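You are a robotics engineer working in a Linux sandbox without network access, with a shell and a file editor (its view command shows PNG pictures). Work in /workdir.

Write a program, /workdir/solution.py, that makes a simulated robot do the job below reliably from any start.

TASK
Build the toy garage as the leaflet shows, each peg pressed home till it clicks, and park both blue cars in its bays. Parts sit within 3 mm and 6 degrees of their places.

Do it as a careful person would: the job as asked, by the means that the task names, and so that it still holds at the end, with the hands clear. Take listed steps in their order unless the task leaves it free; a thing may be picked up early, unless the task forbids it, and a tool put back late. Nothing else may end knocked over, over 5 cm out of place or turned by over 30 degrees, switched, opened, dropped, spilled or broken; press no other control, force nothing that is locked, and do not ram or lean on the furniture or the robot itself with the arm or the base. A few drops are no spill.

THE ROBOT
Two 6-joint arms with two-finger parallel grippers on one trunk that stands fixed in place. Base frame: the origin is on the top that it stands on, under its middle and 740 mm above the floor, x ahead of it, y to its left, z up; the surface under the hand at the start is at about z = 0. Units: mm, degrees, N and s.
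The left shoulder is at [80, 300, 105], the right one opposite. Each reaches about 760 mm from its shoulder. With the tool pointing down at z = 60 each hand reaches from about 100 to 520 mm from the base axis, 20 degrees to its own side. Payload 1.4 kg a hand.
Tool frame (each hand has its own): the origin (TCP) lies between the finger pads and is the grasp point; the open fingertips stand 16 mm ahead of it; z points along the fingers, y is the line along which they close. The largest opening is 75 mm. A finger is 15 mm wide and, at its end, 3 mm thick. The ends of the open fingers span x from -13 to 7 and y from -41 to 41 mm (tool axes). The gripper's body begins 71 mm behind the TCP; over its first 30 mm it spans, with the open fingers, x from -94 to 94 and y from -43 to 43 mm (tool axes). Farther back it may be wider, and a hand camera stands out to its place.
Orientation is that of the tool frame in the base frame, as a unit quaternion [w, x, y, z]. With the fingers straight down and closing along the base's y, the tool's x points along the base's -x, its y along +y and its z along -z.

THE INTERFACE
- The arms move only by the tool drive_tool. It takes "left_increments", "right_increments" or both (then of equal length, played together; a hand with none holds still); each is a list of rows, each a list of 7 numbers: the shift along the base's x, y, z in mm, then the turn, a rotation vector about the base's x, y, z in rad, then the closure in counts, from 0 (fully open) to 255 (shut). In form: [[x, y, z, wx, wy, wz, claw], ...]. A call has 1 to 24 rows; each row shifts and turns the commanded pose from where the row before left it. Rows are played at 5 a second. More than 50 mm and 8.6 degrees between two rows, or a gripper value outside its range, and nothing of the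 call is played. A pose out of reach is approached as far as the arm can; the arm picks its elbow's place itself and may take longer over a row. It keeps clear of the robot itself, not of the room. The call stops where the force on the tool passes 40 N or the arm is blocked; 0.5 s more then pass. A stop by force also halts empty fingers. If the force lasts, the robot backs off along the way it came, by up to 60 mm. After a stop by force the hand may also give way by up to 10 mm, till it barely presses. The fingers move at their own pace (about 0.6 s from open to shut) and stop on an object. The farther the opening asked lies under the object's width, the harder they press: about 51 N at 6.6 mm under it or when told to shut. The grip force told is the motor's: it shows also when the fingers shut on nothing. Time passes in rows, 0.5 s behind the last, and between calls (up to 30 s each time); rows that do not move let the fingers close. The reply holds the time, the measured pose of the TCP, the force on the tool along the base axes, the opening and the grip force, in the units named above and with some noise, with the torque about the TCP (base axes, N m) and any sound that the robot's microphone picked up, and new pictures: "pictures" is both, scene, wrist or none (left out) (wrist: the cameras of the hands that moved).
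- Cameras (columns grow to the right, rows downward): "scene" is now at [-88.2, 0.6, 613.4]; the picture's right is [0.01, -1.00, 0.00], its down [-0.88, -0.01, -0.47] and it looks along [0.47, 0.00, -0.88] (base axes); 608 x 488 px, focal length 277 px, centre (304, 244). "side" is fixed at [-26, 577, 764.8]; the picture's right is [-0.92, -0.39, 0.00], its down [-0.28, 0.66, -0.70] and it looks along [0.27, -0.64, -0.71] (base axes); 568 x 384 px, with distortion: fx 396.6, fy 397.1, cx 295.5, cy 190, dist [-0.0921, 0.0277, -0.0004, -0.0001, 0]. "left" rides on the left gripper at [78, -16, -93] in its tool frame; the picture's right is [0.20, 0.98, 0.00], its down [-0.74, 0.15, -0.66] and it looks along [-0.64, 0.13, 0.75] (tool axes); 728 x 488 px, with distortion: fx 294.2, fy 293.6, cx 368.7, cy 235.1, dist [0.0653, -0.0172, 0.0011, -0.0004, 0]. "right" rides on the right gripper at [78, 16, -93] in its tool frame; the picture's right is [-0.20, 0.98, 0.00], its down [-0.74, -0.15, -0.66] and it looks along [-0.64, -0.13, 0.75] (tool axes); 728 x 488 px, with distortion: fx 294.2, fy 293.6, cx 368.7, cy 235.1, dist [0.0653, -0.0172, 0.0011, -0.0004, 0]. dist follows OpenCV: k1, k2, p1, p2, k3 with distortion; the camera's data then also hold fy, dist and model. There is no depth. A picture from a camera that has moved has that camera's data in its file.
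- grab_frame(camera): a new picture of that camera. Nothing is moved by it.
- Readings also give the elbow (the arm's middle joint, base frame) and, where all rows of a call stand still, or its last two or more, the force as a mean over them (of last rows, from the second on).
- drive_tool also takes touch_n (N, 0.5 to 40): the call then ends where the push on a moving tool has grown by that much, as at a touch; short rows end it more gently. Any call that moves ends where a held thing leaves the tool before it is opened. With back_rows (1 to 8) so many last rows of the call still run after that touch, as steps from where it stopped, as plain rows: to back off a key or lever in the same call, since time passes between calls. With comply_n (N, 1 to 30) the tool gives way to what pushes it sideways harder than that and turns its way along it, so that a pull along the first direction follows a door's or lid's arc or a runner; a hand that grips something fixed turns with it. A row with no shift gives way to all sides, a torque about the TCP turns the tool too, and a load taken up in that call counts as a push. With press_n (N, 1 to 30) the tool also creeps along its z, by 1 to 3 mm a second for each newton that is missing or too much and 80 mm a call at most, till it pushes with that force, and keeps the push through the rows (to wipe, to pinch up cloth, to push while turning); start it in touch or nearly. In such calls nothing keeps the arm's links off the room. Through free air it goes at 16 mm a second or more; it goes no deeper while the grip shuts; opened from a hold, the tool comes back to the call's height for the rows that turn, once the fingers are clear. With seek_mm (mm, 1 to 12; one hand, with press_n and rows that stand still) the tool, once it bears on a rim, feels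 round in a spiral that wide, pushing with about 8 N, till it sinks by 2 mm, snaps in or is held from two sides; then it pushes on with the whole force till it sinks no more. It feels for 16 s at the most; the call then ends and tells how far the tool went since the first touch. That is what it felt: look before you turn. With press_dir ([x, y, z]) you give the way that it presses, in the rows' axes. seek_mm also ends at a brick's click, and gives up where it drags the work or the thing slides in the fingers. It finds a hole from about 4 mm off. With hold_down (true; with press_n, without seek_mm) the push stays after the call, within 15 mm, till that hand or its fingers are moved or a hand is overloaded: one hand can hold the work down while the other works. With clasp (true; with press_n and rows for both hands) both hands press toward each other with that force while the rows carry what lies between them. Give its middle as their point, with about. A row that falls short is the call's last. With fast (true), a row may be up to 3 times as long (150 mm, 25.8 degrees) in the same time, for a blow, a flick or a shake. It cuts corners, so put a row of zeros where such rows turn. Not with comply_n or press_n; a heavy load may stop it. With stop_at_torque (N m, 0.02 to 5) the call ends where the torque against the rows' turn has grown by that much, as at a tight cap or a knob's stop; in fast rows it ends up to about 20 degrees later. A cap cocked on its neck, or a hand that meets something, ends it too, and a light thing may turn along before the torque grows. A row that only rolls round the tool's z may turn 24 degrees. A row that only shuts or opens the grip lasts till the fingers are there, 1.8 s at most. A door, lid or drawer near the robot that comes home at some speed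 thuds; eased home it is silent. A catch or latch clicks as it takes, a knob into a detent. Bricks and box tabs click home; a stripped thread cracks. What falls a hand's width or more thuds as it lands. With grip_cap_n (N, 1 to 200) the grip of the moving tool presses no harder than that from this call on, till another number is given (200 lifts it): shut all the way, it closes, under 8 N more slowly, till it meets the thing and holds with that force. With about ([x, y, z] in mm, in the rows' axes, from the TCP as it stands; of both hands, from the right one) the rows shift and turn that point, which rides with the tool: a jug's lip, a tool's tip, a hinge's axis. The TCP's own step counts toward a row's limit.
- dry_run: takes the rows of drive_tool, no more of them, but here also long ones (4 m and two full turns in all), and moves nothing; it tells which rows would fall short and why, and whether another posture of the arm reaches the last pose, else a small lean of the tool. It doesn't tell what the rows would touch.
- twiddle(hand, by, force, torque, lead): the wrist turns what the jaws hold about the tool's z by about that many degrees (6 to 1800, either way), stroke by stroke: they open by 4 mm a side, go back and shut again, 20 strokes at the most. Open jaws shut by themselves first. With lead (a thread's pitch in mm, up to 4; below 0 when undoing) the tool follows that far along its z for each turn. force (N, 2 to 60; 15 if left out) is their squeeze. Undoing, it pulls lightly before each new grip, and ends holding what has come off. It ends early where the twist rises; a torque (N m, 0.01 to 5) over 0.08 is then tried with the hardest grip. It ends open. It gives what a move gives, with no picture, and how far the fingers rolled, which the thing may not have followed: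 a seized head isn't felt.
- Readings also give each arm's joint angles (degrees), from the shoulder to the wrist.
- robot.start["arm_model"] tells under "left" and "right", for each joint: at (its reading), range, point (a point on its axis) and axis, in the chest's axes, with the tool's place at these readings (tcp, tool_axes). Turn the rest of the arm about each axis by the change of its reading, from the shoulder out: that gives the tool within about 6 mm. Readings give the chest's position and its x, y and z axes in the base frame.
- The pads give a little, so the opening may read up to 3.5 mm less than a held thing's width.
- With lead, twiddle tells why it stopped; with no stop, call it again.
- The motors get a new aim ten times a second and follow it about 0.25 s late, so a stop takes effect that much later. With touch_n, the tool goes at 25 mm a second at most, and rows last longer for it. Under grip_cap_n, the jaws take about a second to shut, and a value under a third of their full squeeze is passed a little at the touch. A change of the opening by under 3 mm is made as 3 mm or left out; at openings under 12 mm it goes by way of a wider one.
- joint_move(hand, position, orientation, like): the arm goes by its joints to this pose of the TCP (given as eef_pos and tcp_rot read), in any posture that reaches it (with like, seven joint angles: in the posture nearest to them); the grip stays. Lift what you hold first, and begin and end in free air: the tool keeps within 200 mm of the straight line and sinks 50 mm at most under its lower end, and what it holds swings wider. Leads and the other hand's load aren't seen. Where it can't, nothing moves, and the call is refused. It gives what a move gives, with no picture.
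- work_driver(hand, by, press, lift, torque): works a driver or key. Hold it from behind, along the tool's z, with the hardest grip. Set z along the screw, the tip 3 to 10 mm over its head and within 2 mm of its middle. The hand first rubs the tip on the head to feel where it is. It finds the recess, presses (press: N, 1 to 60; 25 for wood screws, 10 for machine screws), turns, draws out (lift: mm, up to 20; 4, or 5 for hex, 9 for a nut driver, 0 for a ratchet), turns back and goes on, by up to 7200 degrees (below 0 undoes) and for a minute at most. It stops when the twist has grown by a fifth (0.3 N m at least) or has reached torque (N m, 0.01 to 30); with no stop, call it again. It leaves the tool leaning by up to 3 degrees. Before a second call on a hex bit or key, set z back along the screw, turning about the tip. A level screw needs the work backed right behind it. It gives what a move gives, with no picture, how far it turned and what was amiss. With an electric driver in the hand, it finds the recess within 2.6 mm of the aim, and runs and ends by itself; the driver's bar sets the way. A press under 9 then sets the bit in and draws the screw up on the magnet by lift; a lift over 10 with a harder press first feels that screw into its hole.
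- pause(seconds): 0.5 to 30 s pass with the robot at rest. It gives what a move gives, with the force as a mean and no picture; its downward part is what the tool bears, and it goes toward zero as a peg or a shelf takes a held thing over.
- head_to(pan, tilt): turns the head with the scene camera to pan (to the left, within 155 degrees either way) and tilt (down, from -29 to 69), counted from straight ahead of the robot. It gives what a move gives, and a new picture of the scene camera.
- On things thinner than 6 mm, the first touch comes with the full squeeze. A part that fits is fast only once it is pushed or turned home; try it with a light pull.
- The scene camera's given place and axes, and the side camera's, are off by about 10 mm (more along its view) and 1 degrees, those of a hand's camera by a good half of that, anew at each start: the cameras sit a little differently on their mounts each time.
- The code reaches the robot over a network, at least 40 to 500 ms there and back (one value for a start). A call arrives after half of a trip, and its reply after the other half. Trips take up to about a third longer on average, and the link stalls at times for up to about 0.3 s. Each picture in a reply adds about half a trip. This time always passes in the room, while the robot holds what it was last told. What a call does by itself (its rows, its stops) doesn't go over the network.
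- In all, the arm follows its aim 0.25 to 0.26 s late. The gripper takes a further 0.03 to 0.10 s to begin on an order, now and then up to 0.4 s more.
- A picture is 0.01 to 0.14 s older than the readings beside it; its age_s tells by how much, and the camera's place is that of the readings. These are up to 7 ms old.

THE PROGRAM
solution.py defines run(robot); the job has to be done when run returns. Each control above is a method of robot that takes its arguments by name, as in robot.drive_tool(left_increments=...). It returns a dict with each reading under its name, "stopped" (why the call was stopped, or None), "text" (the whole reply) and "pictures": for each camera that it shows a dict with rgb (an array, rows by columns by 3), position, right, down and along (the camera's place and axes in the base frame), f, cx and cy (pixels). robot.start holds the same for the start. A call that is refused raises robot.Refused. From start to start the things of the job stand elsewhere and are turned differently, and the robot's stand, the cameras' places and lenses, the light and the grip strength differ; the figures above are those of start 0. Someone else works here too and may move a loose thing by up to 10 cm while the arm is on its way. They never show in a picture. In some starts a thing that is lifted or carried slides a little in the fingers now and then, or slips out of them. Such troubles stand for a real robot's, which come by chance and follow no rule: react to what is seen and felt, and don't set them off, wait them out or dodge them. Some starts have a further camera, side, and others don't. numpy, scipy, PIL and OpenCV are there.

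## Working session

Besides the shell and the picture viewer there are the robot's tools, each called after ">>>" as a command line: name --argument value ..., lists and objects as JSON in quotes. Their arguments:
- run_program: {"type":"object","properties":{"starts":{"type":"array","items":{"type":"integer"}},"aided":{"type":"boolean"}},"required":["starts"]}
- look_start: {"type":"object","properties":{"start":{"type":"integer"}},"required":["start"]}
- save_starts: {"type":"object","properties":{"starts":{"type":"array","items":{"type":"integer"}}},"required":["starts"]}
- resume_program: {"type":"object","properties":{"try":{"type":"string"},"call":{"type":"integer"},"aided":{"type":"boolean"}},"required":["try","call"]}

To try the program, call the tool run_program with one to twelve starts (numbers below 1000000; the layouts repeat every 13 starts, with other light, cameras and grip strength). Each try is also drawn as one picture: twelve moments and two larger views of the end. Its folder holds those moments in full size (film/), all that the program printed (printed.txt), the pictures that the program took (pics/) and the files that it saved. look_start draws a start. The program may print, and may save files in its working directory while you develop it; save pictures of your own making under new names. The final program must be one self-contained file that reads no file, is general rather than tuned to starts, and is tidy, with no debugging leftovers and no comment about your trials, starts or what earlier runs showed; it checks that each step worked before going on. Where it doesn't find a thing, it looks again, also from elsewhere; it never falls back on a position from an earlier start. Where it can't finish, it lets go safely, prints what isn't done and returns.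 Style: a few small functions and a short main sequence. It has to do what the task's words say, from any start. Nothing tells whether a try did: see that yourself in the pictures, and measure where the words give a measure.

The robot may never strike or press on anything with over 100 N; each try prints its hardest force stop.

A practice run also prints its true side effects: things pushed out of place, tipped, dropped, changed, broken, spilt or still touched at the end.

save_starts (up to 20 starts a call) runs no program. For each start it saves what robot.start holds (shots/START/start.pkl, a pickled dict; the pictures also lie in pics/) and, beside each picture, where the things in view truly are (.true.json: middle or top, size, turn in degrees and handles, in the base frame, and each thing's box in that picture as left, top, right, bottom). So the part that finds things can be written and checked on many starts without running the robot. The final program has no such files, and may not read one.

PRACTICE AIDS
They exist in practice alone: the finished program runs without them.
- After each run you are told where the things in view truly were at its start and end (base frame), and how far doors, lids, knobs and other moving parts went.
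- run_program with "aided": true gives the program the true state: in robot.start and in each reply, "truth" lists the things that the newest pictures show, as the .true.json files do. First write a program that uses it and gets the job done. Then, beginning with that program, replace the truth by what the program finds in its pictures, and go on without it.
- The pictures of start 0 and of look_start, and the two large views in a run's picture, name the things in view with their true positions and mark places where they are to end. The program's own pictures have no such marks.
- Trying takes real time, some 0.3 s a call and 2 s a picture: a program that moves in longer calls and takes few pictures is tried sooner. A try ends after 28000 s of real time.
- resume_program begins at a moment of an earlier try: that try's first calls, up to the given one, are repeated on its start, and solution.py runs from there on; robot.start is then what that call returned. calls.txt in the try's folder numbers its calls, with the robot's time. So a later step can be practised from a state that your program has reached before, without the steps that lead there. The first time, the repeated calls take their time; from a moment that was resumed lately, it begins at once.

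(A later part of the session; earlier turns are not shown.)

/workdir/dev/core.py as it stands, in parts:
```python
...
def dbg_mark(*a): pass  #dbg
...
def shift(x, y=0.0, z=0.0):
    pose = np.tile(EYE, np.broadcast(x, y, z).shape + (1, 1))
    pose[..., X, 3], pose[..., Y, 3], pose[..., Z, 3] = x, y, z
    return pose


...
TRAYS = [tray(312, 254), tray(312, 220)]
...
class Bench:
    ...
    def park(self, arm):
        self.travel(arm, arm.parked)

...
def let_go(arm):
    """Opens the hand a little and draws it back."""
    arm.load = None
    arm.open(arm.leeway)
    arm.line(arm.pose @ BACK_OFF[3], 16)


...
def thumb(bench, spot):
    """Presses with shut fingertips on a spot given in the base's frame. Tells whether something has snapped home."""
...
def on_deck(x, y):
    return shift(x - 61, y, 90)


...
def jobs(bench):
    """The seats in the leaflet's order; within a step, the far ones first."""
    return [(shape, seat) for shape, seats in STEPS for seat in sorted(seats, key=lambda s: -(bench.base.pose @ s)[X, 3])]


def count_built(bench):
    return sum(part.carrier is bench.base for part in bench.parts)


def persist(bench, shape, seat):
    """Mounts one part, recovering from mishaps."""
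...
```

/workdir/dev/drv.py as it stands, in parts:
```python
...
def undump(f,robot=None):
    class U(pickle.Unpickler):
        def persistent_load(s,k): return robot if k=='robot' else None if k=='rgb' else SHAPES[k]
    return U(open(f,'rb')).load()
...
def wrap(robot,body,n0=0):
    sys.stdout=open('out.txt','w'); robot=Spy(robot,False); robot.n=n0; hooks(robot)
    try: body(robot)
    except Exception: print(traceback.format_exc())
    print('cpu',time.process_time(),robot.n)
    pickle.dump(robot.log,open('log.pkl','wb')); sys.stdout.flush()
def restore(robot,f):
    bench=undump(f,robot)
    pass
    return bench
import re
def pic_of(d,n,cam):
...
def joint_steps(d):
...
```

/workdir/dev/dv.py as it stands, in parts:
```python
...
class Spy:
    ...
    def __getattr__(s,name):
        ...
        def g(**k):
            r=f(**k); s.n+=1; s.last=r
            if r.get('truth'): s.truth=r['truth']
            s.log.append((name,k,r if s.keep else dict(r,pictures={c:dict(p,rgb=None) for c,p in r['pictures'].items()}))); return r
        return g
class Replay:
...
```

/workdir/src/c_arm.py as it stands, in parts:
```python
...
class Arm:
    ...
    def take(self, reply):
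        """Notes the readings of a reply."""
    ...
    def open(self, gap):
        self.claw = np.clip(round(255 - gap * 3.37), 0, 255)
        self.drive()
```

```bash
cd /workdir; python - <<'E'
import re
s=open('dev/dv.py').read()
s=s.replace("r=f(**k); s.n+=1; s.last=r\n","r=f(**k); s.n+=1\n            if name=='dry_run': s.log.append((name,{},dict(text=r['text'],pictures={}))); return r\n            s.last=r\n")
open('dev/dv.py','w').write(s)
s=open('dev/drv.py').read()
s=s.replace("def restore(robot,f):\n    bench=undump(f,robot)\n    pass\n    return bench\n",'''def rest_of_job(bench):
    for shape,seat in jobs(bench)[count_built(bench):]:
        core.dbg_mark(bench,shape.name); persist(bench,shape,seat)
    core.dbg_mark(bench,'end')
    for a in sorted(bench.arms,key=lambda a:-abs(a.lagging-a.parked).max()): bench.park(a)
''')
open('dev/drv.py','w').write(s)
E
cat > solution.py <<'E'
import sys; sys.path.insert(0,'/workdir/dev')
from drv import *
def body(robot):
    d='/workdir/runs/018_start9'
    bench,name,rough,marks=undump(f'{d}/s0239.pkl',robot); arm=bench.arms[1]
    arm.aim=[a for n,nm,a,*_ in joint_steps(d) if n==243][0][-1]; arm.take(robot.start)
    bench.parts+=[p for p in undump('/workdir/tmp/b9.pkl').parts if p.shape in TRAYS]
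    deck=arm.load; deck.carrier,deck.place=bench.base,shift(-61,0,84); let_go(arm)
    for x,y in ((50,58),(-50,58),(-50,-58),(50,-58)):
        print('THUMB',thumb(bench,on_deck(x,y)[:3,3]),[(t['centre'],t['tilt']) for t in robot.truth if 'deck' in t['name']])
    rest_of_job(bench)
def run(robot): wrap(robot,body,243)
E
```

```text
(no output)
```

>>> resume_program --try "018_start9" --call 243 --aided true

```text
start 9: the program ran to its end; ended at 920 s after 334 calls; force stops 0; side effects: garage lamp is still touched; picture: runs/020_start9/film.png
truly, at the start (base frame, mm): garage base middle [220.0, -85.0, 12.0], turned -166.0 degrees; parking deck middle [372.0, 169.0, 25.0], turned -93.0 degrees; mini coupe middle [234.0, -312.0, 17.0], turned -151.0 degrees; mini coupe middle [240.0, -455.0, 17.0], turned -90.0 degrees; fuel pump middle [400.0, -434.0, 27.0], turned -90.0 degrees; fuel pump middle [383.0, -481.0, 12.0], turned 35.0 degrees; pillar middle [465.0, -318.0, 45.0], turned -90.0 degrees; pillar middle [465.0, -376.0, 45.0], turned -90.0 degrees; pillar middle [465.0, -434.0, 45.0], turned -90.0 degrees; pillar middle [465.0, -492.0, 45.0], turned -90.0 degrees; garage ramp middle [227.0, 176.0, 45.0], turned -93.0 degrees; lamp post middle [400.0, -318.0, 38.0], turned -90.0 degrees; lamp post middle [400.0, -376.0, 38.0], turned -90.0 degrees; parking sign middle [330.0, -492.0, 36.0], turned -90.0 degrees; railing middle [320.0, -429.0, 9.0], turned -123.0 degrees; railing middle [126.0, -441.0, 5.0], turned 49.0 degrees
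truly, at the end (base frame, mm): garage base middle [219.0, -85.0, 12.0], turned -166.0 degrees; parking deck middle [278.0, -70.0, 95.0], turned -166.0 degrees; mini coupe middle [234.0, -312.0, 17.0], turned -151.0 degrees; mini coupe middle [240.0, -455.0, 17.0], turned -90.0 degrees; fuel pump middle [302.0, -64.0, 37.0], turned 14.0 degrees; fuel pump middle [255.0, -76.0, 37.0], turned -166.0 degrees; pillar middle [203.0, -19.0, 55.0], turned -75.0 degrees; pillar middle [354.0, -122.0, 55.0], turned 14.0 degrees; pillar middle [236.0, -151.0, 55.0], turned -76.0 degrees; pillar middle [321.0, 10.0, 55.0], turned -75.0 degrees; garage ramp middle [145.0, -104.0, 55.0], turned -166.0 degrees; lamp post middle [286.0, -25.0, 178.0], turned -105.0 degrees; lamp post middle [348.0, -94.0, 124.0], turned -75.0 degrees; parking sign middle [338.0, -55.0, 122.0], turned 14.0 degrees; railing middle [320.0, -429.0, 9.0], turned -123.0 degrees; railing middle [126.0, -441.0, 5.0], turned 49.0 degrees
```

```bash
cd /workdir; grep -v "track\|look \|truth-mine" runs/020_start9/out.txt | cut -c1-150 | head -150
```

```text
thumb [ 246.37 -142.9    89.99] right [ 0.26  0.05 -0.97] 1.1886942179816071
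  press 10 [-1.63 -0.31  0.01] [ 0.2 -0.3  7.7]
  press 17 [-2.01 -0.48 -0.68] [ 0.9  0.3 15.5]
  press 22 [-2.69 -0.8  -1.56] [ 0.8  0.2 19.9]
  press 27 [-4.36 -1.97 -5.02] [ 0.4  0.  22.7]
  press 31 [-4.74 -2.39 -5.41] [ 0.3 -0.1 26.2]
THUMB False [([278.0, -70.0, 95.0], 0)]
thumb [ 343.49 -119.05   89.99] right [ 0.29 -0.03 -0.96] 1.5906331383588395
  press 10 [-1.05  0.23  0.29] [-0.3 -0.8  8.3]
  press 17 [-1.41  0.46 -0.5 ] [-1.   0.1 14.8]
  press 22 [-1.97  0.76 -1.19] [-0.6  0.2 21.5]
  press 27 [-3.58 -0.37 -5.83] [-0.8 -0.4 24.1]
  press 31 [-4.   -0.44 -6.72] [ 0.6  0.2 27. ]
THUMB False [([278.0, -70.0, 95.0], 0)]
thumb [315.83  -6.4   90.  ] right [ 0.12  0.2  -0.97] 2.125146499271327
  press 10 [-0.96 -1.75  0.12] [ 0.3 -0.7  8.9]
  press 17 [-1.01 -2.1  -0.96] [-0.6 -0.4 15.6]
  press 22 [-1.23 -2.45 -1.66] [-0.2 -0.3 20.3]
  press 27 [-2.34 -3.23 -6.48] [-1.5  0.  23.5]
  press 31 [-2.93 -3.98 -8.05] [ 0.3  1.2 29.7]
THUMB False [([278.0, -70.0, 95.0], 0)]
thumb [218.71 -30.24  90.  ] right [ 0.12  0.1  -0.99] 1.5218436613821817
  press 10 [0.49 2.65 1.05] [ 1.2  1.6 11.9]
  press 17 [-0.16  2.71  0.45] [ 0.6  1.1 18.1]
  press 22 [-0.48  2.41 -0.44] [ 0.9  1.4 22.3]
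  press 27 [-1.44  1.1  -2.2 ] [ 0.1  0.  25.2]
  press 31 [-1.5   1.02 -4.77] [ 0.1  1.6 28.3]
THUMB False [([278.0, -70.0, 95.0], 0)]
== checkpoint 318 ramp cpu 4 clock 575.0
pick ramp [230.88 172.56  44.98] right 5 [ 0.03  0.5  -0.87]
  at grasp [-1.22  0.56 -0.05  0.03 -0.13 -0.24] [-0.8 -2.7  0.1]
  gap 47.2 48 [-0.9 -2.8 -0.7]
  direct right [2.38]
seat right [ 0.5   0.12 -0.86] [ -31.23   -0.     39.86 -173.25   -1.21   47.63]
  off [-14.    -3.69  32.1 ] [-0.49  1.14  1.64]
  off [-0.19 -1.42 14.19] [-0.17  0.29 -0.2 ]
  aimed [-0.  0.] [ 0.72  1.14 12.05] [-0.13  0.34 -0.18]
  pecked [-0.03  0.32  9.85] [-1.3 -3.6  7.6]
  jiggled [0.7  0.64 9.84] [-1.3 -1.   5.2]
  off [ 0.33  0.13 10.21] [-1.51  0.66 -0.13]
  off [ 0.4  -0.03 16.53] [-1.19  0.42 -0.26]
  aimed [-1.35  0.02] [-0.9   0.28 10.58] [-0.31  0.41 -0.45]
  pecked [-2.14 -0.57  3.52] [ 0.  -0.5  0.7]
  down [-1.44 -0.85  2.85] [-1.2  1.2  1.8]
  press 10 [-3.14 -0.73  1.67] [-0.7  1.9 10.2]
    [357] right  {'heard': 'snap'}
  press 17 [-4.67 -0.8  -0.6 ] [-2.7  3.4 18.4]
== checkpoint 362 sign cpu 6 clock 632.5
pick sign [ 330.96 -499.29   36.33] right 118 [ 0.51 -0.   -0.86]
  at grasp [ 0.42  0.1  -0.55 -0.11  0.11  0.51] [-0.4  1.5 -1.5]
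  gap 3.1 4 [-0.8  0.4  0. ]
  direct right [4.62  inf]
seat right [-0.12  0.48 -0.87] [  0.05   5.77  57.44 110.39 110.6  -29.52]
  off [ 6.6  -1.47 37.4 ] [ 0.02 -1.31 -1.26]
  off [ 1.77 -0.22  9.07] [-0.21  0.31 -0.22]
  aimed [0. 0.] [ 0.02  0.   12.49] [ 0.07  0.54 -1.21]
  pecked [-0.25 -0.11  8.08] [-0.2 -0.2  0.3]
  jiggled [1.29 1.73 7.83] [-0.1 -1.8  0.8]
  off [1.49 2.01 8.49] [ 0.09  0.74 -1.12]
  off [ 1.84  2.27 16.84] [ 0.23  0.45 -1.19]
  aimed [0.02 0.06] [-0.19  0.28 12.01] [-0.11  0.55  0.21]
  pecked [0.02 0.21 6.92] [ 0.  -0.6  1.2]
  jiggled [-0.47 -0.98  5.67] [ 0.4 -0.4  0. ]
  off [-0.   -0.1   6.35] [-0.74  1.26  0.22]
  off [ 0.31  0.29 15.85] [-0.67  0.77  0.44]
  aimed [-0.35  1.31] [-0.45  0.83 11.8 ] [-0.96  1.68 -0.07]
  pecked [-0.49  0.82  5.67] [ 0.  -0.2  0.2]
  jiggled [-0.63  0.53  3.15] [-1.3  0.8  0.4]
  down [0.31 0.32 2.01] [1.8 1.1 3.9]
  press 10 [ 0.05 -0.83 -0.05] [0.  0.1 8.4]
    [409] right  {'heard': 'snap'}
  press 17 [-1.   -1.63 -2.09] [-0.5 -0.7 14.5]
== checkpoint 414 lamp cpu 8 clock 703.3
pick lamp [ 402.16 -383.31   38.59] right 2 [ 0.    0.25 -0.97]
  at grasp [ 1.06 -1.76  0.33  0.35  0.15  0.04] [ 0.2 -1.3  1.5]
  gap 13.3 14 [0.8 0.7 2. ]
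  direct right [ inf  inf 5.64  inf]
seat right [-0.07  0.25 -0.97] [  -0.1    -2.67   17.27 -119.14 -119.01  -15.63]
  off [ 0.75  2.55 33.94] [0.33 0.63 0.12]
  off [-1.34  0.99 12.03] [0.08 0.42 0.03]
  aimed [0. 0.] [-0.45  0.12 11.29] [-0.43  0.53 -0.66]
  pecked [-0.01  0.46  5.63] [-0.6 -0.6  1.2]
  jiggled [-0.18  0.42  2.85] [-1.2 -0.5  0.1]
  down [0.24 1.23 1.3 ] [1.7 0.2 1.7]
  press 10 [-0.5  -0.47 -1.01] [1.2 0.7 7.4]
  press 17 [-0.95 -1.17 -2.21] [ 0.9  0.3 14.7]
  press 22 [-1.45 -1.9  -3.81] [ 0.1  1.3 17.7]
  press 27 [-2.97 -2.78 -6.  ] [ 1.   1.8 23.6]
  press 31 [-3.36 -3.14 -9.7 ] [ 1.2  0.8 25.9]
  off [-1.06 -0.54 15.26] [ 0.09 -0.18 -0.11]
  aimed [ 0.   -0.23] [-0.24 -0.16 12.05] [-0.13  0.57 -1.28]
  pecked [-0.08 -0.05  4.21] [-0.7  0.2 -0.4]
  down [0.04 0.14 1.16] [ 2.2 -0.1  1.5]
  press 10 [-0.97 -1.5  -1.24] [-1.   0.9  7.7]
  press 17 [-0.81 -1.95 -2.14] [ 0.1  0.1 14.5]
  press 22 [-1.37 -2.61 -4.04] [ 1.7  0.1 20.6]
  press 27 [-3.06 -3.39 -7.81] [ 0.6 -0.6 23.6]
  press 31 [-3.35 -3.75 -9.9 ] [ 0.7  0.3 25.9]
  off [-0.87 -0.34 12.61] [-0.12  0.15  0.22]
  aimed [ 0.12 -0.85] [-0.06 -0.45 12.18] [-0.29  0.34 -0.44]
  pecked [-0.4  -0.35  3.66] [-0.4 -0.7  0.1]
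  down [-0.16  0.43  0.49] [ 2.6 -0.5  1.4]
  press 10 [-0.44 -1.11 -1.71] [-1.   0.   6.6]
  press 17 [-1.02 -1.8  -2.9 ] [-1.3 -1.  13.4]
    [484] right  {'heard': 'snap'}
  press 22 [-1.16 -2.35 -4.6 ] [-0.3  0.8 19.9]
== checkpoint 489 lamp cpu 10 clock 790.8
pick lamp [ 401.88 -324.89   36.93] right 94 [ 0.27  0.   -0.96]
  at grasp [ 0.42  0.49  0.86 -0.27  0.17 -0.12] [ 1.3 -0.3 -0.8]
  gap 13.3 14 [0.7 0.1 0.4]
  direct right [inf inf inf inf]
  via 15.085599988741311 17.69303662048844
hand over 29 [ 35.17 -30.53 147.88 -34.07  22.22  30.31]
  at grasp [-0.39  0.13 -0.54 -0.11  0.   -0.23] [-0.3 -0.2 -0.2]
  gap 18.7 14 [-1.2  1.  -1.1]
the left hand has missed
  direct right [inf inf inf inf]
  via 15.49936620184749 17.73140848352641
hand over 31 [ 50.19   5.4  130.45 -61.76  12.75  37.08]
  at grasp [ 0.62  1.14  0.06 -0.64  0.51  0.16] [-0.2 -1.   0. ]
  gap 20.7 14 [-0.2  1.2 -0.2]
the left hand has missed
  direct right [inf inf inf inf]
  via 15.633063642380014 18.143586704241038
hand over 31 [ 40.55 -24.28 148.55 -16.23  11.97  76.01]
  at grasp [ 1.26 -0.42 -0.51  0.02  0.44  0.14] [ 2.6 -0.8  0.8]
  gap 22.6 14 [ 2.6 -0.5  0.9]
the left hand has missed
the left arm cannot reach so far
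the left arm cannot reach so far
the left arm cannot reach so far
the left arm cannot reach so far
Traceback (most recent call last):
  File "/workdir/dev/drv.py", line 38, in wrap
    try: body(robot)
         ~~~~^^^^^^^
  File "solution.py", line 11, in body
    rest_of_job(bench)
    ~~~~~~~~~~~^^^^^^^
  File "/workdir/dev/drv.py", line 44, in rest_of_job
    core.dbg_mark(bench,shape.name); persist(bench,shape,seat)
                                     ~~~~~~~^^^^^^^^^^^^^^^^^^
  File "/workdir/dev/core.py", line 1760, in persist
    raise trouble
  File "/workdir/dev/core.py", line 1753, in persist
    recover(bench, trouble)
    ~~~~~~~^^^^^^^^^^^^^^^^
  File "/workdir/dev/core.py", line 1709, in recover
    arm.line(raised(arm.pose, 25) if arm.load else arm.pose @ BACK_OFF[2])
    ~~~~~~~~^^^^^^^^^^^^^^^^^^^^^^^^^^^^^^^^^^^^^^^^^^^^^^^^^^^^^^^^^^^^^^
```

View /workdir/runs/020_start9/film.png

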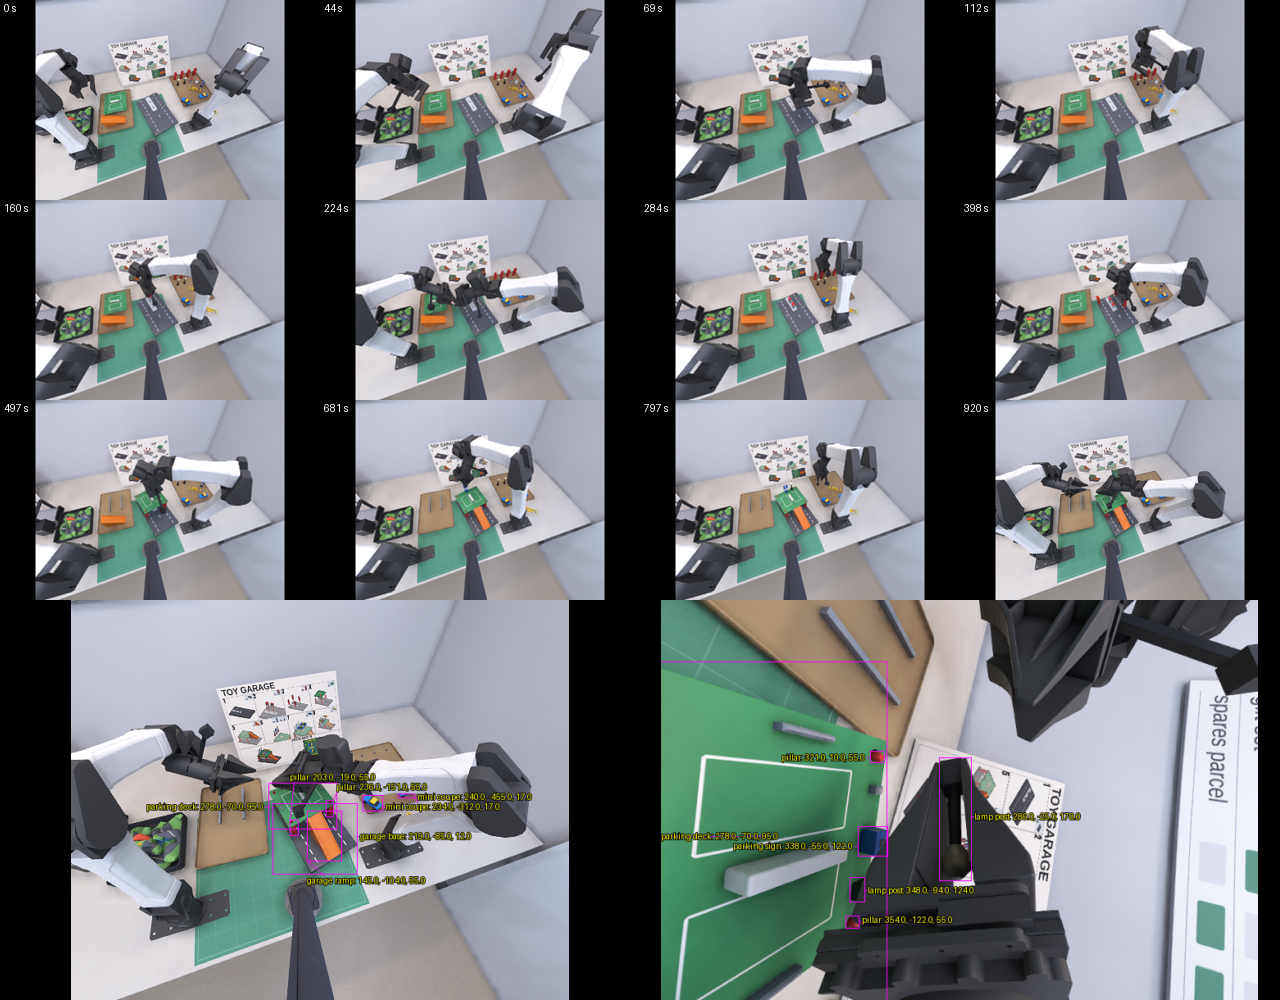

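```bash
cd /workdir; ls; wc -l src/*.py dev/*.py
```

```text
build.py
dev
mont.py
pics
runs
shots
solution.py
src
start0
tmp
    85 src/a_geom.py
   203 src/b_parts.py
   185 src/c_arm.py
   269 src/d_view.py
   131 src/e_find.py
   148 src/f_room.py
   150 src/g_plan.py
   181 src/h_survey.py
   368 src/i_skills.py
    47 src/j_main.py
    34 dev/cam.py
  1767 dev/core.py
    92 dev/drv.py
    72 dev/dv.py
     9 dev/full.py
   135 dev/geo.py
    88 dev/kin.py
    48 dev/models.py
    11 dev/moved.py
    28 dev/sim.py
     7 dev/t1.py
    31 dev/t10.py
    21 dev/t11.py
    72 dev/t12.py
    34 dev/t13.py
     9 dev/t14.py
    20 dev/t15.py
    28 dev/t16.py
    24 dev/t17.py
    23 dev/t18.py
     9 dev/t19.py
     5 dev/t2.py
    28 dev/t20.py
    45 dev/t21.py
    22 dev/t22.py
    22 dev/t3.py
    29 dev/t4.py
    33 dev/t5.py
    11 dev/t6.py
    14 dev/t7.py
    20 dev/t8.py
    15 dev/t9.py
     7 dev/t_a.py
     6 dev/t_b.py
     6 dev/t_c.py
    16 dev/t_d.py
     8 dev/t_e.py
    14 dev/t_f.py
    12 dev/t_g.py
     9 dev/t_h.py
    21 dev/t_i.py
    15 dev/u1.py
     9 dev/u10.py
    11 dev/u2.py
    27 dev/u3.py
     5 dev/u4.py
    14 dev/u5.py
    16 dev/u6.py
    17 dev/u7.py
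     7 dev/u8.py
    19 dev/u9.py
  4812 total
```

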